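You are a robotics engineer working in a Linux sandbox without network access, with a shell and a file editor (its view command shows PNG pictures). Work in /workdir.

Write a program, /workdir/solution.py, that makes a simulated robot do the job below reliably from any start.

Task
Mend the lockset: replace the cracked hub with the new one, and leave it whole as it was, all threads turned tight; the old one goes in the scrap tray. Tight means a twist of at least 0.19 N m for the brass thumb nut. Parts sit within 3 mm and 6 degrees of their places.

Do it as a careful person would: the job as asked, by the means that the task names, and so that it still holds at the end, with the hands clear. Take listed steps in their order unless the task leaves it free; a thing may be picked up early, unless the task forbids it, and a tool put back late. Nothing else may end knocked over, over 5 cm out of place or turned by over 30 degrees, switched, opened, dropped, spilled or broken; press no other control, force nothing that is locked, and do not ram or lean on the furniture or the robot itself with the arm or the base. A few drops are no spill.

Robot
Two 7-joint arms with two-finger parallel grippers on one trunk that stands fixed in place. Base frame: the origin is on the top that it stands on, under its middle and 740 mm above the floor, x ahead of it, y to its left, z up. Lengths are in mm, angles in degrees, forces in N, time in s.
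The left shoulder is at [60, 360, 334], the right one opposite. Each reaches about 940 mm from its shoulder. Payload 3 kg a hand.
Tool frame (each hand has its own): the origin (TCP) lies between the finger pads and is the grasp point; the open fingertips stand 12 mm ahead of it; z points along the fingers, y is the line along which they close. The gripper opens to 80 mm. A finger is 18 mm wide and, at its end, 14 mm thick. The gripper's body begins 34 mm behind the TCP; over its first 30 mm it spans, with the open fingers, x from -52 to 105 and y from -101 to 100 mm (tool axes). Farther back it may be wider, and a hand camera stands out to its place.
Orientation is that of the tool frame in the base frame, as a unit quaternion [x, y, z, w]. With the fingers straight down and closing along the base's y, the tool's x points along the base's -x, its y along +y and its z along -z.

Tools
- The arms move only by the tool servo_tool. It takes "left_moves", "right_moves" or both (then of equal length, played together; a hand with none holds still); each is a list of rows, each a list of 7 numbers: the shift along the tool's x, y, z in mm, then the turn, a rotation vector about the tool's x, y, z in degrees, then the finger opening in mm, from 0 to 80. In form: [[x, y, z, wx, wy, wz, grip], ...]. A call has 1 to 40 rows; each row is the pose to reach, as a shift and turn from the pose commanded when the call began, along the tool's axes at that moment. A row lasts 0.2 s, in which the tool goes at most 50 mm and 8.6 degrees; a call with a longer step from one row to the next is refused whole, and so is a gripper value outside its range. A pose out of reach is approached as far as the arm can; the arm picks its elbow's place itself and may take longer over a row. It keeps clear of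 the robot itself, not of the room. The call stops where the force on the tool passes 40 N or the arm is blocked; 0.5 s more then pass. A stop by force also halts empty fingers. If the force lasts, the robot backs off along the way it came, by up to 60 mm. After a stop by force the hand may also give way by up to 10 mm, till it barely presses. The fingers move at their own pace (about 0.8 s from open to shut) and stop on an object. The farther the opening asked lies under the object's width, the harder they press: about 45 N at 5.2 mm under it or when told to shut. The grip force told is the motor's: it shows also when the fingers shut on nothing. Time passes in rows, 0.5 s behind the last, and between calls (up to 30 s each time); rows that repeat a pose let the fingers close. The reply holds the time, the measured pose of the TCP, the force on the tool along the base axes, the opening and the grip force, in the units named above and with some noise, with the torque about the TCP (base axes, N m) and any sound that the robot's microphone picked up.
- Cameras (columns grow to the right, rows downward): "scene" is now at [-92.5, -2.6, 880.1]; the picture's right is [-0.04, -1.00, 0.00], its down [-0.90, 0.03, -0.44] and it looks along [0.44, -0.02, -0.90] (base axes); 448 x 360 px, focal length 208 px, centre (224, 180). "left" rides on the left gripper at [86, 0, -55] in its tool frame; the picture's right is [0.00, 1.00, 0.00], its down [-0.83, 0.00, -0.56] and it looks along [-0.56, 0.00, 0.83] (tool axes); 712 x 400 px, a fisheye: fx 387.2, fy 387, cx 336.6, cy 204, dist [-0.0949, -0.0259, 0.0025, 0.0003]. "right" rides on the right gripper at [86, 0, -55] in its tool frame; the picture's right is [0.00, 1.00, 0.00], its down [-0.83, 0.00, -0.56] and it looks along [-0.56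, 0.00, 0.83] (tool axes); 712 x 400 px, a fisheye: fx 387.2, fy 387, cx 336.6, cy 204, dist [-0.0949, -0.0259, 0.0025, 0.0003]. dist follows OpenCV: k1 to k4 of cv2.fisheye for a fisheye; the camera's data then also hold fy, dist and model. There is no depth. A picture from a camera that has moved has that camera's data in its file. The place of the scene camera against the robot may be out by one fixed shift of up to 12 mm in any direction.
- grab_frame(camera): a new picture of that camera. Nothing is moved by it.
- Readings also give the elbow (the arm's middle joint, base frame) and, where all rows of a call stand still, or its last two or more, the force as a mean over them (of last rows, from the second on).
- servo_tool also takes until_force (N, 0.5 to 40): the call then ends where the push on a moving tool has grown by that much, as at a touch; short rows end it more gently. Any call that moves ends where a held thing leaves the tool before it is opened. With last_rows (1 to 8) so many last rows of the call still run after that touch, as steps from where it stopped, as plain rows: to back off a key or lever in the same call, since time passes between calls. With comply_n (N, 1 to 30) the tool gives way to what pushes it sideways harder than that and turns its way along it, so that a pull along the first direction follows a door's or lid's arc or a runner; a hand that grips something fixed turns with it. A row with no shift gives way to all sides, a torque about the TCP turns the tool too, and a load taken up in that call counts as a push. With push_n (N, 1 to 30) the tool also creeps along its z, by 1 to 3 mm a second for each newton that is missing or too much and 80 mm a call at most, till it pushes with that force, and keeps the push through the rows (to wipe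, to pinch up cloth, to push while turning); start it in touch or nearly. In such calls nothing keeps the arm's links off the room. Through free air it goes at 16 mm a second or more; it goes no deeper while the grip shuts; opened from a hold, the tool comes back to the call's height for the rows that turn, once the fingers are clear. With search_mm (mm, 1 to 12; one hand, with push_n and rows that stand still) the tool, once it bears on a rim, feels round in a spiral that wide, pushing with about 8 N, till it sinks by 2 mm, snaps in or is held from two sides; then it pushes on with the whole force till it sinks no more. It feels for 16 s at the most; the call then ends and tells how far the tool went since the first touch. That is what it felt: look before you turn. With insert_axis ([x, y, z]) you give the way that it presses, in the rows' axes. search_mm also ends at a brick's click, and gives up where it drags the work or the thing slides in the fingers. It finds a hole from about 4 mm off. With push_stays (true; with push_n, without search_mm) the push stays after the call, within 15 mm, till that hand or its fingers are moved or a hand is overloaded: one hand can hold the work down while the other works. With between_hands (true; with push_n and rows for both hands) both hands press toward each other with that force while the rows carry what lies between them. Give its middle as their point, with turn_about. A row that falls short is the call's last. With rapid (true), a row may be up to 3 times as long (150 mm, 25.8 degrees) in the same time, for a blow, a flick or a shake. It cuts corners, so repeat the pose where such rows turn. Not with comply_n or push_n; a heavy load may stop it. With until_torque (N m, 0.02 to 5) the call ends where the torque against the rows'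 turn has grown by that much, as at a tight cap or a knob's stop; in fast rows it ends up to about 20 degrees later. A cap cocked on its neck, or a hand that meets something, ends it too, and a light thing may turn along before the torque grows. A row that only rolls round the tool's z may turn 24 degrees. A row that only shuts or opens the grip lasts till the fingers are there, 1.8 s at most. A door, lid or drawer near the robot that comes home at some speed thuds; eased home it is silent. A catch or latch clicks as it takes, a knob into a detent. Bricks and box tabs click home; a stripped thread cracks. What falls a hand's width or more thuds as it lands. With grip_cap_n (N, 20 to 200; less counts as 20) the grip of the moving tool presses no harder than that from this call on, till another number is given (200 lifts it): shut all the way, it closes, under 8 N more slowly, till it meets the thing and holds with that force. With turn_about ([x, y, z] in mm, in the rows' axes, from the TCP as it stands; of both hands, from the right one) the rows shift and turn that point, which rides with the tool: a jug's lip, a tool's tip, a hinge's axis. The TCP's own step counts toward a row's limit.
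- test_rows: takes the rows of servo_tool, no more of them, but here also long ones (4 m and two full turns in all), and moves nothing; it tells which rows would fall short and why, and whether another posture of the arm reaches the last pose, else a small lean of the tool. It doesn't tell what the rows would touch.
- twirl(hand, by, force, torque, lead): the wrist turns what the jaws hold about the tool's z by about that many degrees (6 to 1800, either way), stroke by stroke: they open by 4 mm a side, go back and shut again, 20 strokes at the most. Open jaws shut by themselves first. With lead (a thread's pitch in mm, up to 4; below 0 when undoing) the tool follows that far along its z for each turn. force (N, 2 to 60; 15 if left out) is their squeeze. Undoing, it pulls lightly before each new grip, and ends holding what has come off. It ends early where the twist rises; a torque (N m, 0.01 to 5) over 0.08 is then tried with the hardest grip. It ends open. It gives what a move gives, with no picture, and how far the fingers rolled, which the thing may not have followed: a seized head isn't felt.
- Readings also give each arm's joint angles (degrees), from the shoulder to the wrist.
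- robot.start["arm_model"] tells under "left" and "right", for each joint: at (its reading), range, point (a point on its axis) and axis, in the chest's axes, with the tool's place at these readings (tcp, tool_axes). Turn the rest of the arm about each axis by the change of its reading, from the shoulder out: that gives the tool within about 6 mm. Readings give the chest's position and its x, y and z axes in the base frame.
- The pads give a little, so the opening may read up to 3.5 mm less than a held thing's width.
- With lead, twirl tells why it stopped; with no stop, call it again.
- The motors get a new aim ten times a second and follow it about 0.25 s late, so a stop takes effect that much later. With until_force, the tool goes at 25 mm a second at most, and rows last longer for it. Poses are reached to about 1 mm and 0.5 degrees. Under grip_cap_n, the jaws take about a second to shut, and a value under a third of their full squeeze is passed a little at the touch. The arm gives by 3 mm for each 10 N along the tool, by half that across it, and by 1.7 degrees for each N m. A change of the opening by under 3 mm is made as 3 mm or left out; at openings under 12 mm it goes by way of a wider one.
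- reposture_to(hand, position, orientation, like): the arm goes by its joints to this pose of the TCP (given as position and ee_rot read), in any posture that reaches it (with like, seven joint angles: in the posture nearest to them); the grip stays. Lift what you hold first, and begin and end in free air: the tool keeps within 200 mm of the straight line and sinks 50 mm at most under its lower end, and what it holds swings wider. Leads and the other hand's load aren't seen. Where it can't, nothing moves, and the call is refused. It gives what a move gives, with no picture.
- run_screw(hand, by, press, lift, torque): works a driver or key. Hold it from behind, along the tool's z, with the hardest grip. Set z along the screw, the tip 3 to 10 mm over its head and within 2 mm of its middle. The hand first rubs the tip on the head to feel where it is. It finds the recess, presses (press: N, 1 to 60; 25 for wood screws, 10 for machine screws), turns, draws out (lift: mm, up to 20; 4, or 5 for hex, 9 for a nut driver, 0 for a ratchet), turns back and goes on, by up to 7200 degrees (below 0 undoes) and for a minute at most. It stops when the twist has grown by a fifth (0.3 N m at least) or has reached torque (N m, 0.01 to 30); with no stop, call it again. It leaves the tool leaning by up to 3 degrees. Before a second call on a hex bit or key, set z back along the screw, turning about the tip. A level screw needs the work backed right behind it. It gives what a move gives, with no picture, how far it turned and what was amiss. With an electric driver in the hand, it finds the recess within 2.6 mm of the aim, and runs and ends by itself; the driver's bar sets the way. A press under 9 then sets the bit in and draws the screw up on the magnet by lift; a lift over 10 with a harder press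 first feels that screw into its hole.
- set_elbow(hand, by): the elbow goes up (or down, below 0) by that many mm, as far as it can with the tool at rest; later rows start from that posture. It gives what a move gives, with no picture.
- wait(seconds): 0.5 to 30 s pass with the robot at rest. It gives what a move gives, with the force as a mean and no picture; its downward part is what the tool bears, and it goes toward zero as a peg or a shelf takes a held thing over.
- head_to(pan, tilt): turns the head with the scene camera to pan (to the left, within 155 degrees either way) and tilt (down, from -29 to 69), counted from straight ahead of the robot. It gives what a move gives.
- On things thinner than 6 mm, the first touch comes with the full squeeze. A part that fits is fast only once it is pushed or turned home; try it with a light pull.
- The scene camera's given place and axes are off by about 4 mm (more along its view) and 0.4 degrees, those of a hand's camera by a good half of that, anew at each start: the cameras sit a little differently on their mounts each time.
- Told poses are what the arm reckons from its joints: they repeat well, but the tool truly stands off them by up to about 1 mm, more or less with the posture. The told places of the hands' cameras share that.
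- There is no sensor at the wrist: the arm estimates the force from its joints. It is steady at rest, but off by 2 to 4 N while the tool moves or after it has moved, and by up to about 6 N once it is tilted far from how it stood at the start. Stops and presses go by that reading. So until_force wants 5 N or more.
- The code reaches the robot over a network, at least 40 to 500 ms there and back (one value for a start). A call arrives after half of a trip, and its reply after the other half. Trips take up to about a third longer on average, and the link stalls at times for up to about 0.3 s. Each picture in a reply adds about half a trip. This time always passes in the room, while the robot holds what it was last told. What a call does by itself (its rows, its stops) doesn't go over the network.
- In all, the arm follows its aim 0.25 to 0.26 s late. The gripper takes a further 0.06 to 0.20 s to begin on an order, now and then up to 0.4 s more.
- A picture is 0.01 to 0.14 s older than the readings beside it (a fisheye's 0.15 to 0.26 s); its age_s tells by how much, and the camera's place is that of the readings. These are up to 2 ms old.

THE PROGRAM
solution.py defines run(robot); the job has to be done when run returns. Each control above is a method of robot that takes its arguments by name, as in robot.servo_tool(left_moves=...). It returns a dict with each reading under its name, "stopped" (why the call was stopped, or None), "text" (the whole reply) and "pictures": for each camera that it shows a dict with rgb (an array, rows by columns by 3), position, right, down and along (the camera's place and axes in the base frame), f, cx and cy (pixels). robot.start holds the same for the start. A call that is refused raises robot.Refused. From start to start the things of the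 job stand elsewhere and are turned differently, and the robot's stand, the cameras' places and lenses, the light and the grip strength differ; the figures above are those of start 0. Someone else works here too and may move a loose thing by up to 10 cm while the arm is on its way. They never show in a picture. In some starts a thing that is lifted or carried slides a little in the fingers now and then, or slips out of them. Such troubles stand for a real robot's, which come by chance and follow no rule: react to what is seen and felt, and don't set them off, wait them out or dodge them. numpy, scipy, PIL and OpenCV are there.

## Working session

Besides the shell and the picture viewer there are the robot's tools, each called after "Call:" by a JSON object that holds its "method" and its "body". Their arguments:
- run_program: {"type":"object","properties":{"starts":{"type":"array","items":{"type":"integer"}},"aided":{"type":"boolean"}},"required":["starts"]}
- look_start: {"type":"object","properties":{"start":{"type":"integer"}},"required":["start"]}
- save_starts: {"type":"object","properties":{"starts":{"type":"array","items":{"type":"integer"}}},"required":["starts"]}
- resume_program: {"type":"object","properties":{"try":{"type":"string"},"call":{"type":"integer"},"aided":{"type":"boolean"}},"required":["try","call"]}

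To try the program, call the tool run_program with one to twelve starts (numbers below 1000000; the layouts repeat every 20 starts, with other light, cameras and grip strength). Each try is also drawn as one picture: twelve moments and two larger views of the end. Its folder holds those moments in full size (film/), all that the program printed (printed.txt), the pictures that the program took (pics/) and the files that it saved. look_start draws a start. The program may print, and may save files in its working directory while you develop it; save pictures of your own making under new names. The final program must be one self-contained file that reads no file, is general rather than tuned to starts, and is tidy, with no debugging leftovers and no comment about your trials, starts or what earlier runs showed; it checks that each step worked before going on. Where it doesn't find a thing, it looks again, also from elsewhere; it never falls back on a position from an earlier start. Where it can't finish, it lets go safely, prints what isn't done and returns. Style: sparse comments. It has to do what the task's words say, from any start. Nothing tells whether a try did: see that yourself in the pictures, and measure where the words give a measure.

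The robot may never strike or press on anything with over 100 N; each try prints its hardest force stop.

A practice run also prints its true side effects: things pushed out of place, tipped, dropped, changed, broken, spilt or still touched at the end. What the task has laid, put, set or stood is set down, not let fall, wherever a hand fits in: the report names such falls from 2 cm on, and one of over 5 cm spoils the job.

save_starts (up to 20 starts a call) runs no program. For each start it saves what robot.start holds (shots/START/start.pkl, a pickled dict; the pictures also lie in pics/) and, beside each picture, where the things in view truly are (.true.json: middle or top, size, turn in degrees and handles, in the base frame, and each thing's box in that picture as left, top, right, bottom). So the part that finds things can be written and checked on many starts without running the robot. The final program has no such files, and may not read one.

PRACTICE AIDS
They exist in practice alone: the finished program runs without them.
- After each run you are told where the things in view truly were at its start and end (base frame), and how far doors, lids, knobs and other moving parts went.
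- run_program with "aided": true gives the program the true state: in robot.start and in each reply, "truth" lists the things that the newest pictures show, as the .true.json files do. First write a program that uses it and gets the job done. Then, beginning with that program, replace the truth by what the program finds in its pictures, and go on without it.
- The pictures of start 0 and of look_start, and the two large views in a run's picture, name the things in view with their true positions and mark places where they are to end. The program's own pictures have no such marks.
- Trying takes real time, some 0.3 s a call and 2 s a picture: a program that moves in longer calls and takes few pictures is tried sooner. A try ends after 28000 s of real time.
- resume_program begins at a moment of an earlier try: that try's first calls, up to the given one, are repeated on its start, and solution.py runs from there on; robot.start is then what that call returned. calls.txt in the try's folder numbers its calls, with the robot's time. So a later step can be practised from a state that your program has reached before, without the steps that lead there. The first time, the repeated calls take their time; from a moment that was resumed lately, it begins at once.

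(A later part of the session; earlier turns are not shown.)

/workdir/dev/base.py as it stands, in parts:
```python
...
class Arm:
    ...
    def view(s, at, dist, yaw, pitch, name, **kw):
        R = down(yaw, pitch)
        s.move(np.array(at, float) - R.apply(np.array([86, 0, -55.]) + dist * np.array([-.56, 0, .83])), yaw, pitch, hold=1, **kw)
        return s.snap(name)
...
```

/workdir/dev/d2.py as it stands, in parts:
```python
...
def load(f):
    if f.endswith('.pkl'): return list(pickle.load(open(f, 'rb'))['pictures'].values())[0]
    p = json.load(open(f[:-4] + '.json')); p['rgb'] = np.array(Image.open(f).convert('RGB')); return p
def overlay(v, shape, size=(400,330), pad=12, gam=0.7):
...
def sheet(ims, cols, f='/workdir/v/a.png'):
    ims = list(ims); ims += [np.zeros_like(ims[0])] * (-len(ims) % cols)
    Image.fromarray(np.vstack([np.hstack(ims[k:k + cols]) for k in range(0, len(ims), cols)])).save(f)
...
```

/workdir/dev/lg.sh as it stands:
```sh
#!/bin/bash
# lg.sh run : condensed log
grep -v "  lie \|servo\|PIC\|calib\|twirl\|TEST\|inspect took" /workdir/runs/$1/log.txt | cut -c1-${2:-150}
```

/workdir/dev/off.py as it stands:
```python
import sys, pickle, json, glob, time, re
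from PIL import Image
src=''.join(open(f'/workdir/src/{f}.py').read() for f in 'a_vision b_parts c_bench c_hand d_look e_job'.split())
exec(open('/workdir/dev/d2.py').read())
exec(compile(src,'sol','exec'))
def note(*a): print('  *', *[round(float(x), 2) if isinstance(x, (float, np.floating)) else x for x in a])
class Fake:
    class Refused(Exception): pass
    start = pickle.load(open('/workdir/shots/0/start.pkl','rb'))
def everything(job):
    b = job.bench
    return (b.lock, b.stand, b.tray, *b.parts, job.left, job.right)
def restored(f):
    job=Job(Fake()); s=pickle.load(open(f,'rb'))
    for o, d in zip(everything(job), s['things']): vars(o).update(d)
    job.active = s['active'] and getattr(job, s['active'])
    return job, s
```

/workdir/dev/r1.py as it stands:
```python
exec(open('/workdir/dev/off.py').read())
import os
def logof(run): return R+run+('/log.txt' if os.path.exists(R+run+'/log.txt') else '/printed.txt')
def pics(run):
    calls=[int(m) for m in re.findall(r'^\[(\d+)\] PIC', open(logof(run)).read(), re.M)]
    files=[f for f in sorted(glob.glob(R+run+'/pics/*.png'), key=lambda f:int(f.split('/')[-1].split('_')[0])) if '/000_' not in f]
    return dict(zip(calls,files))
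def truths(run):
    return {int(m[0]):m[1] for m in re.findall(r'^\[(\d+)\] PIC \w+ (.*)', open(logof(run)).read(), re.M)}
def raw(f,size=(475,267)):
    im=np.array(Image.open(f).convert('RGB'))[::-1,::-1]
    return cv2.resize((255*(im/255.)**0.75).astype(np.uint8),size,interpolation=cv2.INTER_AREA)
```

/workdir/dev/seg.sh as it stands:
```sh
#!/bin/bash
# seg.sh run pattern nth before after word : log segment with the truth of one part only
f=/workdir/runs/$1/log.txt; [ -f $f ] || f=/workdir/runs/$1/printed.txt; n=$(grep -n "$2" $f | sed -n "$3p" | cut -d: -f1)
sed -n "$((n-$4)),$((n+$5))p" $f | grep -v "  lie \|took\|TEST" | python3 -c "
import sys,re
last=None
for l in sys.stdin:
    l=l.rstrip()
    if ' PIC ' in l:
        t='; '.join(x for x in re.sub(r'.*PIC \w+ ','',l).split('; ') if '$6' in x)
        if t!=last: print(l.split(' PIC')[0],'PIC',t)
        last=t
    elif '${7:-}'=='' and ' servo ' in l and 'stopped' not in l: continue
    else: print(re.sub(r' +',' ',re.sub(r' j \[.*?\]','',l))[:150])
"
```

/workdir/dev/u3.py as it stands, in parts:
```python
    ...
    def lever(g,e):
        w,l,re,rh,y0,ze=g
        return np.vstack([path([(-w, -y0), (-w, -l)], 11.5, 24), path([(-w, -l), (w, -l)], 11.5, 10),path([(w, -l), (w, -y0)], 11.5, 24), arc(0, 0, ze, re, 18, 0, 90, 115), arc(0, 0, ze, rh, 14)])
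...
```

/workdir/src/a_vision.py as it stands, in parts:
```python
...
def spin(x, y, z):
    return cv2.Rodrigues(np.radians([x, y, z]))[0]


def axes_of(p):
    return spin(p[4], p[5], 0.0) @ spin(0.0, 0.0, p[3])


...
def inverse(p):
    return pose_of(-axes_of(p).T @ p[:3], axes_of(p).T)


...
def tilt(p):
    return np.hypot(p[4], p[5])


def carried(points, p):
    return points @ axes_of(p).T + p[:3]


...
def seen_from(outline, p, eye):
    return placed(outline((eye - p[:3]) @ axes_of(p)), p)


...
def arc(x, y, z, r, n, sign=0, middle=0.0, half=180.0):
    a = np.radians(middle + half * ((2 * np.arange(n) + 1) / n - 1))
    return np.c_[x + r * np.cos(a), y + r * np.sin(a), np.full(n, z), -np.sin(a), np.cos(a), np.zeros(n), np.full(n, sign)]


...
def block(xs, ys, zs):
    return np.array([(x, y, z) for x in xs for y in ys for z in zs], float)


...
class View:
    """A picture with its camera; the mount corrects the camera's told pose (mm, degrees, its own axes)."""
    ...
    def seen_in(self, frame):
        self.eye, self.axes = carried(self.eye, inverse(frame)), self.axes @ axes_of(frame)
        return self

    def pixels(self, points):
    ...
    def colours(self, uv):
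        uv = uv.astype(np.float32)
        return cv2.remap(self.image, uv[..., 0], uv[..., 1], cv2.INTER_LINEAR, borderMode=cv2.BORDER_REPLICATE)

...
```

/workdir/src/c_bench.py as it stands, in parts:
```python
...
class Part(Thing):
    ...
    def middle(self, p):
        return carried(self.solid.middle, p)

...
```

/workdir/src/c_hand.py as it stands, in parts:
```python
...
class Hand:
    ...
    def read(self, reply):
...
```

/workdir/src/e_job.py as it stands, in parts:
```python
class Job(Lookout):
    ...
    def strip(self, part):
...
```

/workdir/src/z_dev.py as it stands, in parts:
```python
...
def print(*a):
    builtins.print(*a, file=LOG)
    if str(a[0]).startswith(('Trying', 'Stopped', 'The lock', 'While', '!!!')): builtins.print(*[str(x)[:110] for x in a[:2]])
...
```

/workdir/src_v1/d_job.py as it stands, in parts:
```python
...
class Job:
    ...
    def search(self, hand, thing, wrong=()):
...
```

Call:
{"method": "resume_program", "body": {"try": "017_start18", "call": 382, "aided": true}}

```text
start 18: the program ran to its end; ended at 1614 s after 221 calls; force stops 0; side effects: none; picture: runs/021_start18/film.png
truly, at the start (base frame, mm): new hub middle [338.0, -62.0, 31.0], turned 71.0 degrees; lock cover middle [375.0, 120.0, 49.0], turned -90.0 degrees; knob rose middle [375.0, 88.0, 49.0], turned -90.0 degrees; porcelain door knob middle [375.0, 88.0, 64.0], turned -90.0 degrees; brass thumb nut middle [339.0, 181.0, 50.0], turned -90.0 degrees; brass thumb nut middle [411.0, 59.0, 50.0], turned -90.0 degrees; scrap tray top [458.0, -92.0, 16.0], turned -142.0 degrees; lock leaflet middle [658.0, 112.0, 133.0], turned -91.0 degrees; lock case middle [375.0, 128.0, 34.0], turned -90.0 degrees; lock work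 board middle [375.0, 120.0, 24.0], turned -90.0 degrees; scrap tray middle [458.0, -92.0, 23.0], turned -142.0 degrees; filler spreader middle [881.0, -407.0, 169.0], turned 95.0 degrees; paint brush middle [1002.0, -82.0, 167.0], turned 170.0 degrees
truly, at the end (base frame, mm): new hub middle [374.0, 86.0, 35.0], turned 89.0 degrees; latch lever middle [354.0, -111.0, 18.0], turned -90.0 degrees; lock cover middle [251.0, 120.0, 21.0], turned -90.0 degrees; knob rose middle [374.0, 246.0, 18.0], turned 55.0 degrees; porcelain door knob middle [473.0, 419.0, 57.0], turned -88.0 degrees; brass thumb nut middle [477.0, 191.0, 19.0], turned -72.0 degrees; brass thumb nut middle [495.0, 12.0, 19.0], turned 14.0 degrees; cracked hub middle [460.0, -92.0, 35.0], turned -89.0 degrees; scrap tray top [458.0, -93.0, 16.0], turned -142.0 degrees; drop cloth middle [478.0, -440.0, 25.0], its own corners [[558.0, -537.0, 7.0], [511.0, -443.0, 1.0], [560.0, -362.0, 40.0], [396.0, -436.0, 3.0]], 16% lying open; small spray bottle trigger middle [890.0, 669.0, 340.0], turned to -0.0 degrees (shut 0.0, open 20.0); filler spreader middle [881.0, -407.0, 169.0], turned 95.0 degrees
truly, parts that move: small spray bottle trigger turns from 0 (shut) to 20 (open) degrees: -0 at the start, -0 to -0 on the way, -0 at the end
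Trying again: the lever slipped out of the fingers.
Trying again: the lever has slid in the fingers.
Trying again: there is no place to put the lever down.
Trying again: there is no place to put the lever down.
Trying again: the lever has slid in the fingers.
Trying again: the lever has slid in the fingers.
Trying again: the lever has slid in the fingers.
Stopped: the lever has slid in the fingers. Not done: fit the lever, fit the cover, put a nut on, tighten it,
```

Call:
{"method": "resume_program", "body": {"try": "017_start21", "call": 190, "aided": true}}

```text
start 21: the program ran to its end; ended at 1007 s after 104 calls; force stops 0; side effects: none; picture: runs/022_start21/film.png
truly, at the start (base frame, mm): new hub middle [346.0, 214.0, 31.0], turned 4.0 degrees; lock cover middle [375.0, 70.0, 49.0], turned -90.0 degrees; knob rose middle [375.0, 38.0, 49.0], turned -90.0 degrees; porcelain door knob middle [375.0, 38.0, 64.0], turned -90.0 degrees; brass thumb nut middle [339.0, 131.0, 50.0], turned -90.0 degrees; brass thumb nut middle [411.0, 9.0, 50.0], turned -90.0 degrees; scrap tray top [372.0, -228.0, 16.0], turned 41.0 degrees; lock leaflet middle [655.0, 70.0, 133.0], turned -90.0 degrees; scrap tray middle [372.0, -228.0, 23.0], turned 41.0 degrees; paint brush middle [1002.0, -132.0, 167.0], turned 170.0 degrees; filler spreader middle [881.0, -457.0, 169.0], turned 95.0 degrees; lock case middle [375.0, 78.0, 34.0], turned -90.0 degrees; drop cloth middle [478.0, -490.0, 25.0], its own corners [[558.0, -587.0, 7.0], [511.0, -493.0, 1.0], [560.0, -412.0, 40.0], [396.0, -486.0, 3.0]], 16% lying open; lock work board middle [375.0, 70.0, 24.0], turned -90.0 degrees; wax tin middle [940.0, 310.0, 175.0], turned 90.0 degrees
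truly, at the end (base frame, mm): new hub middle [342.0, 219.0, 31.0], turned 40.0 degrees; lock cover middle [375.0, 70.0, 49.0], turned -90.0 degrees; knob rose middle [376.0, -57.0, 18.0], turned -90.0 degrees; porcelain door knob middle [475.0, 371.0, 57.0], turned -90.0 degrees; brass thumb nut middle [478.0, 134.0, 19.0], turned -41.0 degrees; brass thumb nut middle [479.0, -2.0, 19.0], turned -13.0 degrees; cracked hub middle [375.0, 38.0, 35.0], turned -89.0 degrees; scrap tray top [372.0, -228.0, 16.0], turned 41.0 degrees; drop cloth middle [478.0, -490.0, 25.0], its own corners [[558.0, -587.0, 7.0], [511.0, -493.0, 1.0], [560.0, -412.0, 40.0], [396.0, -486.0, 3.0]], 16% lying open; scrap tray middle [372.0, -228.0, 23.0], turned 41.0 degrees; filler spreader middle [881.0, -457.0, 169.0], turned 95.0 degrees; small spray bottle middle [890.0, 650.0, 272.0], turned 90.0 degrees
Trying again: the fingers did not get at the nut.
The lock is mended.
```

```bash
cd /workdir; dev/lg.sh 021_start18 | sed 's/  */ /g' | cut -c1-140 | head -70
```

```text
=== STEP 10 fit ['lever'] after call 382
 * sighting lever [ 413.21 89.77 30.94 -166.23 21.42 -87.41] 0.66
 * sighting lever [ 410.9 69.07 46.6 -164.1 21.16 6.03] 0.54
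 * sighting lever [543.53 12.5 16.91 -0.28 0.22 45. ] 0.47
 * sighting lever [543.85 82.41 16.91 -0.65 0.51 45. ] 0.47
 * sighting lever [ 393.45 117.11 65.26 -177.09 -21.97 -1.12] 0.45
 * sighting lever [327.66 129.82 45.26 -8.95 21.73 -3.42] 0.45
 * sighting lever [310.63 168.57 30.94 -0.49 0.77 90. ] 0.44
 * sighting lever [430.45 129.71 45.26 1.4 21.99 0.54] 0.44
 * sighting lever [337.98 184.24 28.91 88.35 -44.98 1.29] 0.41
 * inspect lever [389.01 132.68 42.31 24.93 -19.9 81.15] 0.67
 * fetch right [395.86 131.33 53. 103.78 0. 0. ] 11.5 31.5
 * down [470.51 141.21 39.87 89.34 0. 0. ] astray
Trying again: the lever slipped out of the fingers.
 * sighting lever [406.26 143.97 33.26 -9.56 21.69 -3.65] 0.79
 * sighting lever [433.51 129.28 24. 0.27 -0. 0. ] 0.61
 * sighting lever [412.46 119.8 65.26 -10.57 21.63 -4.04] 0.59
 * sighting lever [405.8 107.45 30.94 175.39 -7.23 -89.71] 0.51
 * inspect lever [406.37 139.02 36.05 -6.51 10.14 -1.64] 0.71
 * fetch right [405.78 134.33 54.07 83.45 7.45 -0.86] 13.3 33.3
 * down [470.47 142.88 30.29 89.34 -2.76 0.03] board
 * touch [ 0.83 1.52 -0.79 -0.07 -0.08 0.23]
 * sighting lever [470.26 145.47 12. -1.17 -0. 0. ] 1.0
 * sighting lever [436.44 135.55 33.26 -4.79 21.92 -1.84] 0.59
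 * sighting lever [330.47 158.96 44. -0.92 -0. 0. ] 0.55
 * sighting lever [468.7 71.35 33.26 178.97 -22. 0.39] 0.52
 * sighting lever [ 547.72 210.03 14.6 -173.68 21.87 2.42] 0.48
 * inspect lever [470. 145.79 10.98 -0.43 -1.15 0.17] 0.81
 * measure lock [374.04 118.53 0. -0.62 0. 0. ] [-0.02 0.34 0. 0.03 0. 0. ] 0.7
 * measure lever [470.29 145.06 12. -0.75 0. 0. ] [ 0.33 -1.14 0. -0.36 0. 0. ] 0.63
 * hold lever [ 0.41 0.22 0. -0.31 0. 0. ] 0.55 [ 8. 0.27 -4.81 0.54 0. -4.39] 0.76
Trying again: the lever has slid in the fingers.
 * down [470.28 124.27 33.26 89.38 -4.39 0.05] board
 * touch [-0.28 1.03 -4.46 -0.11 -0.15 -0.34]
 * down [352.65 -12.31 33.26 89.38 -4.39 0.05] board
 * touch [ 0.45 0.91 -4.76 -0.11 0.26 -0.26]
 * down [295.6 260.32 33.26 89.38 -4.39 0.05] board
 * touch [-0.6 0.78 -5.46 -0.11 0.26 -0.1 ]
 * down [288.65 -11.62 33.26 89.38 -4.39 0.05] board
 * touch [ 1.85 0.82 -5.56 0.38 0.42 0.2 ]
 * down [ 351.7 -100.31 33.26 89.38 -4.39 0.05] board
 * touch [ 0.2 0.31 -5.46 0.13 0.02 -0.35]
Trying again: there is no place to put the lever down.
 * down [470.28 124.27 33.26 89.38 -4.39 0.05] board
 * touch [ 1.82 0.13 -5.66 -0.35 0.26 -0.09]
 * down [352.65 -12.31 33.26 89.38 -4.39 0.05] board
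 * touch [ 1.45 0.01 -5.56 0.22 0.02 0.13]
 * down [295.6 260.32 33.26 89.38 -4.39 0.05] board
 * touch [ 0.2 0.28 -5.56 0.22 0.02 0.13]
 * down [288.65 -11.62 33.26 89.38 -4.39 0.05] board
 * touch [ 0.15 0.32 -5.86 -0.27 -0.07 -0.26]
 * down [ 351.7 -100.31 33.26 89.38 -4.39 0.05] board
 * touch [ 0.1 0.31 -5.86 0.38 -0.07 -0.12]
Trying again: there is no place to put the lever down.
 * down [470.28 124.27 33.26 89.38 -4.39 0.05] board
 * touch [ 1.92 0.33 -3.66 -0.43 -0.55 0.24]
 * down [352.65 -12.31 33.26 89.38 -4.39 0.05] board
 * touch [-0.15 0.21 -4.16 -0.27 -0.63 -0.01]
 * down [295.6 260.32 33.26 89.38 -4.39 0.05] board
 * touch [-0.5 0.38 -3.66 0.22 -0.15 0.13]
 * down [288.65 -11.62 33.26 89.38 -4.39 0.05] board
 * touch [ 0.25 0.02 -3.86 0.22 -0.15 -0.03]
 * measure lock [373.84 117.95 0. -0.8 0. 0. ] [-0.2 -0.58 0. -0.18 0. 0. ] 0.51
 * measure lever [288.07 1.25 12. -0.4 0. 0. ] [-0.17 -7.38 0. -0.35 0. 0. ] 0.72
 * measure lever [287.92 1.55 12. -0.32 0. 0. ] [-0.15 0.3 0. 0.08 0. 0. ] 0.69
 * hold lever [ 0.59 0.16 0. -0.73 0. 0. ] 0.57 [ 8. 0.45 -4.62 0.27 0. -4.56] 0.8
Trying again: the lever has slid in the fingers.
 * down [470.62 125.47 33.53 89.2 -4.56 0.06] board
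 * touch [ 0.28 0.73 -4.43 0.23 0.02 -0.2 ]
 * down [352.35 -11.63 33.53 89.2 -4.56 0.06] board
```

```bash
cd /workdir; dev/seg.sh 022_start21 "Trying" 1 14 3 nut all; dev/lg.sh 022_start21 | sed 's/  */ /g' | cut -c1-140 | head -40
```

```text
 * inspect nut [360.07 184.77 16.92 137.43 -28.65 26.63] 0.79
 * fetch right [363.69 190.2 28.74 100.81 -14.73 -2.81] 23.9 43.9
[200] 742s r servo 7 [364.6 189.6 85.2 100.6 -14.7 -2.4] F [1.3, 1.4, 0.2] w 43.5 0.2
[201] 742s r servo 1 [362.9 190.6 49.7 101.2 -14.6 -3.2] F [1.2, 1.4, -1.1] w 43.5 0.1
[202] 743s r servo 1 [364.1 189.2 45.1 100.8 -14.7 -3. ] F [1.6, 1.5, 0.0] w 43.5 0.0
[203] 745s r servo 4 {'until_force': 10} [364. 189.6 28.7 100.8 -14.7 -3. ] F [3.3, 0.9, 0.8] w 43.5 0.0
[204] 746s r servo 1 [363.5 189.6 28.4 100.9 -14.7 -2.6] F [3.0, 1.0, 0.6] w 13.9 40.9
Trying again: the fingers did not get at the nut.
[205] 747s r servo 1 [363.5 189.6 28.4 100.9 -14.7 -2.6] F [3.0, 0.9, 0.6] w 22.9 0.0
[206] 749s r servo 3 [363.6 189.4 85.2 100.9 -14.7 -2.6] F [0.6, 0.7, -1.0] w 22.9 0.1
[207] 751s r servo 9 [363.3 190.2 300.2 100.9 -14.7 -2.6] F [1.0, 1.8, -1.0] w 22.9 0.1
=== STEP 5 strip ['nut'] after call 190
 * sighting nut [ 364.59 160.94 20.39 -179.14 -59.99 -0.9 ] 0.58
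 * sighting nut [368.73 88.44 61.39 -4.79 119.58 -10.01] 0.52
 * sighting nut [366.13 195.58 15.72 -10.38 29.51 -5.41] 0.5
 * sighting nut [355.14 205. 24. -92.4 -3.76 -89.92] 0.48
 * sighting nut [377.46 108.42 41.39 0.07 120. 0.15] 0.48
 * sighting nut [461.8 1.04 27.72 80.08 5.17 29.55] 0.45
 * inspect nut [360.07 184.77 16.92 137.43 -28.65 26.63] 0.79
 * fetch right [363.69 190.2 28.74 100.81 -14.73 -2.81] 23.9 43.9
Trying again: the fingers did not get at the nut.
[208] 754s r repos {'position': [480.0, -503.99999999999994, 335.0], 'orientation': [-0.2588190451025207, 0.9659258262890682, 0.0, 0.0], 'li
 * sighting nut [354.11 177.61 20.39 65.52 24.86 54.61] 0.54
 * sighting nut [337.06 240.27 26.21 0.73 178.99 2.29] 0.54
 * sighting nut [ 364.65 156.98 27.72 -146.17 -24.92 -16.7 ] 0.52
 * sighting nut [369.26 95.88 61.39 -7.3 119.03 -15.25] 0.51
 * sighting nut [408. 146.82 32.39 179.13 -59.99 0.91] 0.4
 * inspect nut [356.67 172.8 24.54 100.45 -16.69 88.72] 0.7
 * fetch right [363.26 175.56 26.9 100.65 0. 0. ] 14 34
 * down [478.97 144.08 26.4 89.92 0. 0. ] astray
 * touch [ 0.03 2.02 0.4 0.24 0.08 -0.24]
 * sighting nut [ 387.56 83. 62.12 -138.92 -113.08 -98.56] 0.56
 * sighting nut [ 372.76 83.46 62.12 -120.06 -75.14 -129.82] 0.52
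 * sighting nut [490.41 143.97 20.39 -51.9 37.02 -47.22] 0.49
 * sighting nut [ 567.13 6.8 30.12 -71.21 48.31 -142.01] 0.44
 * sighting nut [ 360.39 213.28 29.39 -63.77 53.03 -107.65] 0.41
 * inspect nut [379.66 79.63 53.15 179.82 -50.87 0.75] 0.34
 * inspect nut [378.82 92.36 62.37 4.34 117.32 8.16] 0.38
 * inspect nut [472.18 138.67 24.32 89.51 -1.37 90.31] 0.8
 * fetch right [481.18 138.81 29.26 0.88 0. 0. ] 23.9 43.9
 * down [478.97 143.96 28.43 89.92 0.32 -0. ] astray
 * touch [ 1.23 1.64 0.27 0.16 0. -0.16]
 * sighting nut [477.25 154.49 24. -0.39 90. -0.62] 0.89
 * sighting nut [341.79 205.3 20.39 103.22 -13.73 58.41] 0.55
 * sighting nut [328.19 247.71 26.21 -0.41 179. -1.3 ] 0.51
 * sighting nut [ 385.6 78.04 47.72 -162.65 -28.63 -8.95] 0.5
 * inspect nut [476.51 135.92 24.6 179.51 -88.5 0.86] 0.78
 * fetch right [476.62 147.42 29.17 89.45 -30. 0.29] 23.9 43.9
 * down [478.97 141.17 28. 89.92 25.51 -0.03] astray
 * touch [ 0.33 0.03 0.9 -0.01 -0.09 0.1 ]
[283] 977s r repos {'position': [480.0, -503.99999999999994, 335.0], 'orientation': [-0.2588190451025207, 0.9659258262890682, 0.0, 0.0], 'li
```

```bash
cd /workdir; cat > dev/h1.py <<'E'
exec(open('/workdir/dev/r1.py').read())
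ims=[]
for run,st in (('021_start18','017_start18/inspect382'),('020_start14','017_start14/inspect273'),('017_start16','017_start16/state10'),('017_start20','017_start20/state10')):
    job,s=restored(R+st+'.pkl'); L=open(logof(run)).read().split('\n'); P=pics(run)
    i=[k for k,l in enumerate(L) if l.startswith('  * hold lever')][0]
    c=int(L[i-1][1:].split(']')[0]); hp=np.array(re.search(r'\[([-\d. ]+)\] j',L[i-2])[1].split(),float)
    m=re.match(r'  \* hold (.*?) \[(.*?)\] (\S+) \[(.*?)\] (\S+)',L[i]); print(L[i-1][-200:],L[i])
    v=View(load(P[c]),job.right.mount).seen_in(hp); lever=job.bench.lever; held=inverse(lever.over)
    pickle.dump((v,held),open(f'/tmp/hold_{run}.pkl','wb'))
    for d in (m[2],m[4]):
        ims.append(overlay(v,seen_from(lever.outline,held+np.array(d.split(),float),v.eye),(300,420),pad=30))
sheet(ims,4)
E
python dev/h1.py | sed 's/  */ /g' | sed 's/.*\(lever \[[0-9]\)/\1/' | cut -c1-200
```

```text
lever [354, 111, 81] -90 179; cover [251, 120, 21] -90 0; rose [374, 246, 18] 55 0; knob [473, 419, 57] -88 0; nut [477, 191, 19] -72 0; nut [495, 12, 19] 14 0; tray [458, -93, 23] -142 0 * hold lever
lever [304, 111, 81] -90 180; cover [202, 121, 21] -90 0; rose [325, 5, 18] -90 0; knob [425, 418, 57] -95 0; nut [429, 48, 19] -67 0; nut [325, 241, 19] -76 0; tray [405, -195, 23] -90 0 * hold lever
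lever [305, 109, 80] -89 1; cover [201, 137, 21] -90 0; rose [325, 249, 18] -90 0; knob [425, 420, 57] -95 0; nut [449, 250, 19] -70 0; nut [365, 0, 19] -84 0; tray [363, -144, 23] 106 0 * hold lever 
lever [305, 160, 80] -90 0; cover [201, 170, 21] -90 0; rose [325, 39, 18] -90 0; knob [425, 469, 57] -90 0; nut [429, 97, 19] -30 0; tray [405, -145, 23] -90 0 * hold lever [ 0.12 -0.42 0. -0.74 0. 0
```

View /workdir/v/a.png

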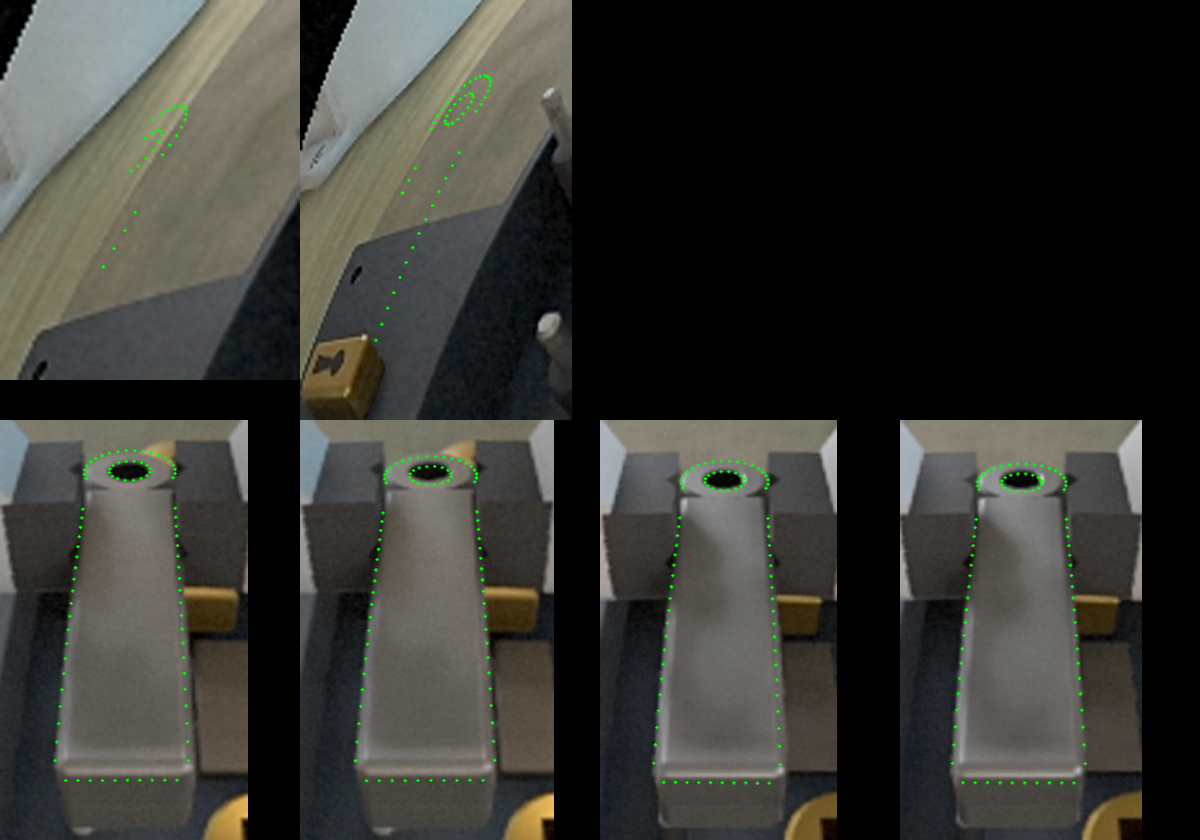

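```bash
cd /workdir; ls runs/021_start18/pics/*.png | wc -l; grep -c PIC runs/021_start18/log.txt; ls runs/021_start18/pics/*.png | sed 's/.*\///' | sort -n | sed -n '1,4p;$p' | tr '\n' ' '; grep -c "grab_frame" runs/021_start18/calls.txt; grep "hold lever" runs/020_start14/log.txt; grep -h "latch lever" -r shots/*/pics/*.true.json | head -0; python - <<'E'
import re
for r in ('020_start14','021_start18'):
    last=None
    for l in open(f'/workdir/runs/{r}/log.txt'):
        m=re.search(r'lever \[[^;]*',l) if ' PIC ' in l else None
        if m and m[0]!=last: print(r,l.split()[0],m[0].strip()); last=m[0]
E
```

```text
32
31
429_right.png 431_right.png 433_right.png 435_right.png 636_right.png 128
  * hold lever [-1.51  0.22  0.    0.18  0.    0.  ] 0.68 [-1.32  0.25 -1.    0.11  0.    2.7 ] 0.83
020_start14 [275] lever [339, 109, 31] -80 88
020_start14 [298] lever [421, 211, 19] 0 90
020_start14 [345] lever [248, -20, 18] 31 180
020_start14 [365] lever [304, 111, 81] -90 180
020_start14 [377] lever [306, 110, 32] -90 180
021_start18 [384] lever [402, 111, 38] -75 98
021_start18 [403] lever [404, 114, 38] -97 169
021_start18 [424] lever [470, 121, 18] -91 180
021_start18 [443] lever [354, 111, 81] -90 179
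021_start18 [489] lever [289, -22, 18] -90 180
021_start18 [502] lever [353, 110, 81] -91 180
021_start18 [515] lever [292, -22, 18] -91 180
021_start18 [528] lever [354, 110, 81] -90 180
021_start18 [541] lever [293, -22, 18] -90 180
021_start18 [554] lever [354, 110, 80] -90 180
021_start18 [570] lever [289, -22, 18] -90 180
021_start18 [583] lever [354, 111, 81] -90 180
```

```bash
cd /workdir; sed -i "s|    return dict(zip(calls,files))|    return dict(zip(calls,files[-len(calls):] if len(files)==len(calls)+1 else files))|" dev/r1.py; cat > dev/h2.py <<'E'
exec(open('/workdir/dev/r1.py').read())
ims=[]
def crop(run,c,mid,r=36,side='right',st=None):
    P=pics(run); v=View(load(P[c]))
    return overlay(v,np.c_[block((-9,9),(-r,r),(-7,7))@spin(0,0,mid[3]).T+mid[:3],np.zeros((8,4))],(380,440),pad=8,gam=0.8)
print([c for c in pics('021_start18') if 420<c<445],[c for c in pics('020_start14') if 340<c<380],[c for c in pics('017_start16') if 160<c<250])
for c in (426,428,430): ims.append(crop('021_start18',c,np.array([470,121,18,0.])))
ims.append(crop('021_start18',443,np.array([354,111,81,0.])))
cs=[c for c in pics('017_start16') if c>165][:3]
for c in cs: ims.append(crop('017_start16',c,np.array([306,110,32,0.])))
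c=[c for c in pics('017_start16') if 226<c<247][-2]
ims.append(crop('017_start16',c,np.array([305,109,80,0.])))
sheet(ims,4)
E
python dev/h2.py
```

```text
[424, 426, 428, 430, 432, 434, 443] [345, 347, 349, 351, 353, 355, 365, 377] [165, 167, 169, 171, 173, 186, 188, 201, 203, 205, 207, 216, 226, 228, 230, 239, 247, 249]
```

View /workdir/v/a.png

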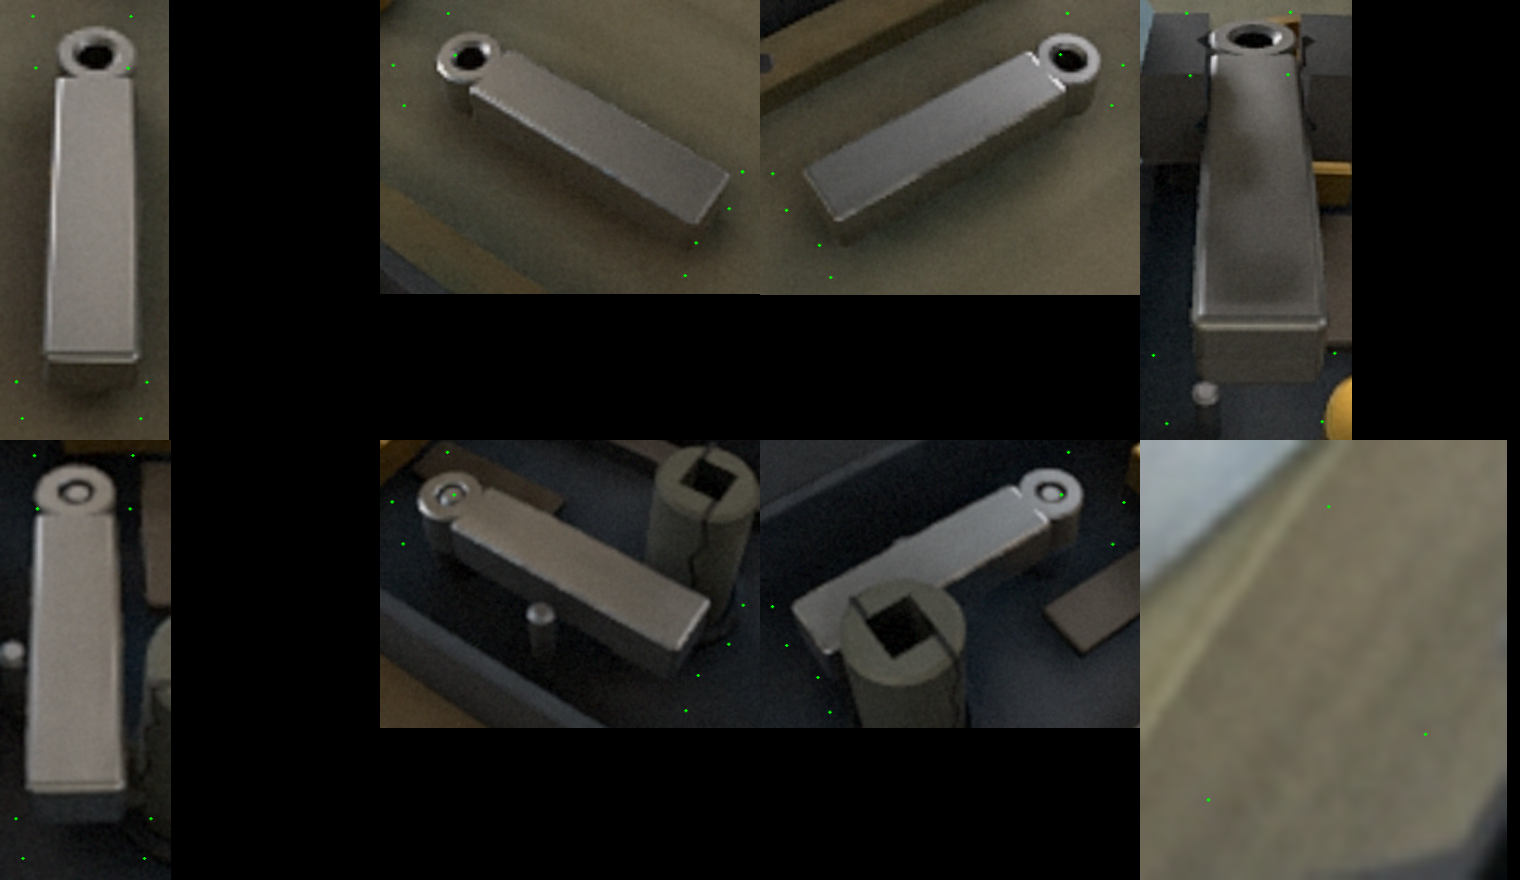

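```bash
cd /workdir; cat > dev/h3.py <<'E'
exec(open('/workdir/dev/r1.py').read())
data=[]
for run,st in (('021_start18','017_start18/inspect382'),('020_start14','017_start14/inspect273'),('017_start16',0),('017_start20',0),('017_start14',0),('017_start18',0)):
    job,s=restored(R+(st or run+'/state10')+'.pkl'); L=open(logof(run)).read().split('\n'); P=pics(run); recent=[]; seen=[]
    for l in L:
        m=re.match(r'\[(\d+)\] PIC',l)
        if m:
            recent.append(int(m[1])); t=re.search(r'lever \[(.*?)\] (\S+) (\d+)',l)
            if t: tr=(np.array(eval(t[1])),float(t[2]),int(t[3]))
        m=re.match(r'  \* (measure|inspect) lever \[(.*?)\].* (\S+)$',l)
        if m and float(m[3])>0.5 and recent[-1] in P:
            p=np.array(m[2].split(),float)
            if np.linalg.norm(job.bench.lever.middle(p)-tr[0])>3: continue
            cs=recent[-1:] if m[1]=='measure' else recent[-3:]
            key=(m[1],*tr[0].round(-1),tr[2])
            if seen.count(key)>1: continue
            seen.append(key)
            data.append((run,cs,[View(load(P[c]),job.right.mount) for c in cs],p,tr))
pickle.dump(data,open('/tmp/lev.pkl','wb'))
rs=np.arange(2,7.6,0.25); a=np.radians(np.arange(0,360,10)); ims=[]
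for run,cs,views,p,tr in data:
    print(run,cs,tr[2],p.round())
    for v in views:
        for z,s in ((12.5,1),(0,-1)):
            c=carried(np.array([0,0,z]),p); n=axes_of(p)[:,2]*s; d=(v.eye-c)/np.linalg.norm(v.eye-c)
            if n@d>0.3:
                g=np.arange(-9,9,0.15); X,Y=np.meshgrid(g,g)
                im=v.colours(v.pixels(carried(np.stack([X,Y,0*X+z],-1),p))); im=(255*(im/im.max())**0.8).astype(np.uint8)
                for r in (4.7,):
                    for t in a[::3]: im[int((r*np.sin(t)+9)/0.15),int((r*np.cos(t)+9)/0.15)]=(0,255,0)
                cv2.putText(im,f'{tr[2]} {n@d:.1f} {s}',(2,12),0,0.4,(255,255,0)); ims.append(im)
sheet(ims,11)
E
python dev/h3.py | sed 's/  */ /g' | paste - -
```

```text
021_start18 [386, 388, 390] 98 [389. 133. 42. 25. -20. 81.]	021_start18 [405, 407, 409] 169 [406. 139. 36. -7. 10. -2.]
021_start18 [426, 428, 430] 180 [470. 146. 11. -0. -1. 0.]	021_start18 [434] 180 [470. 145. 12. -1. 0. 0.]
021_start18 [491] 180 [288. 1. 12. -0. 0. 0.]	021_start18 [493] 180 [288. 2. 12. -0. 0. 0.]
020_start14 [277, 279, 281] 88 [329. 133. 27. 2. -16. 90.]	020_start14 [315, 317, 319] 90 [395. 206. 18. 91. -88. -1.]
020_start14 [347, 349, 351] 180 [226. -31. 11. 121. 5. 2.]	020_start14 [355] 180 [226. -33. 12. 121. 0. 0.]
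020_start14 [377] 180 [305. 136. 26. 0. 0. 0.]	017_start16 [151] 0 [306. 135. 26. 0. 0. 0.]
017_start16 [167, 169, 171] 0 [306. 135. 26. 0. -0. -2.]	017_start16 [173] 0 [306. 135. 26. 0. 0. 0.]
017_start16 [230] 0 [421. 145. 12. -0. 0. 0.]	017_start20 [166] 0 [306. 187. 26. 1. 0. 0.]
017_start20 [224] 0 [421. 197. 12. 0. 0. 0.]	017_start20 [242] 0 [305. 185. 26. 0. 0. 0.]
017_start14 [151] 0 [305. 137. 26. 0. 0. 0.]	017_start14 [257] 0 [422. 147. 12. 0. 0. 0.]
017_start14 [275, 277, 279] 88 [329. 133. 27. 1. -16. 91.]	017_start14 [360, 362, 364] 88 [332. 132. 19. 10. -16. 16.]
017_start14 [1024, 1026, 1028] 90 [ 447. 116. 18. -120. 81. -45.]	017_start14 [1409, 1411, 1413] 90 [ 447. 116. 19. -120. 81. -46.]
017_start18 [199] 0 [356. 133. 26. 0. 0. 0.]	017_start18 [366] 0 [469. 145. 12. 0. 0. 0.]
017_start18 [384, 386, 388] 98 [389. 133. 42. 25. -20. 81.]	017_start18 [443, 445, 447] 98 [ 414. 87. 34. -177. 23. -95.]
```

View /workdir/v/a.png

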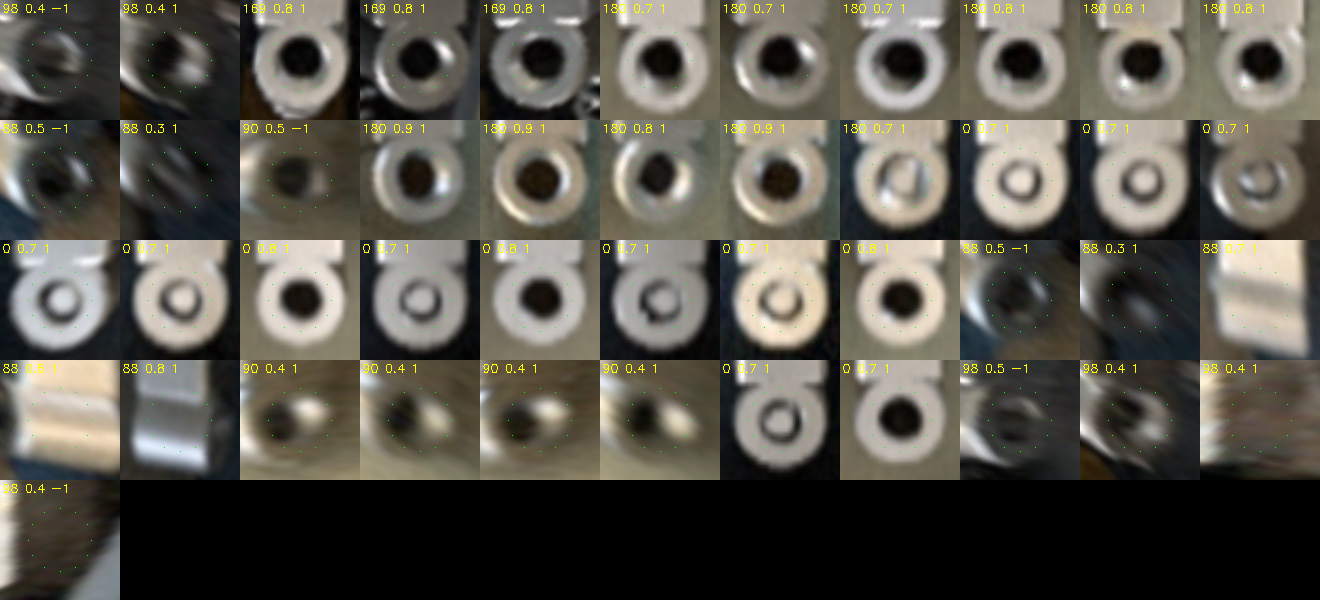

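```bash
cd /workdir; cat > dev/h4.py <<'E'
exec(open('/workdir/dev/r1.py').read())
def funnel(view,p):
    shifts=block(*[np.arange(-1.5,1.6,0.25)]*2,(0,))[:,None]
    inner,outer=(view.colours(view.pixels(carried(arc(0,0,12.5,r,24)[:,:3]+shifts,p))).mean(2) for r in (4.2,5.6))
    return np.sqrt(((inner/outer-1)**2).mean(1)).min()
for run,cs,views,p,tr in pickle.load(open('/tmp/lev.pkl','rb')):
    if tilt(p)<15: print(run,cs,tr[2],round(p[2]),[round(float(funnel(v,p)),3) for v in views])
E
python dev/h4.py | paste - -
```

```text
021_start18 [405, 407, 409] 169 36 [0.201, 0.288, 0.196]	021_start18 [426, 428, 430] 180 11 [0.225, 0.293, 0.306]
021_start18 [434] 180 12 [0.215]	021_start18 [491] 180 12 [0.215]
021_start18 [493] 180 12 [0.178]	020_start14 [347, 349, 351] 180 11 [0.206, 0.23, 0.16]
020_start14 [355] 180 12 [0.201]	020_start14 [377] 180 26 [0.164]
017_start16 [151] 0 26 [0.037]	017_start16 [167, 169, 171] 0 26 [0.034, 0.129, 0.036]
017_start16 [173] 0 26 [0.03]	017_start16 [230] 0 12 [0.035]
017_start20 [166] 0 26 [0.029]	017_start20 [224] 0 12 [0.034]
017_start20 [242] 0 26 [0.04]	017_start14 [151] 0 26 [0.044]
017_start14 [257] 0 12 [0.041]	017_start18 [199] 0 26 [0.036]
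017_start18 [366] 0 12 [0.034]	
```

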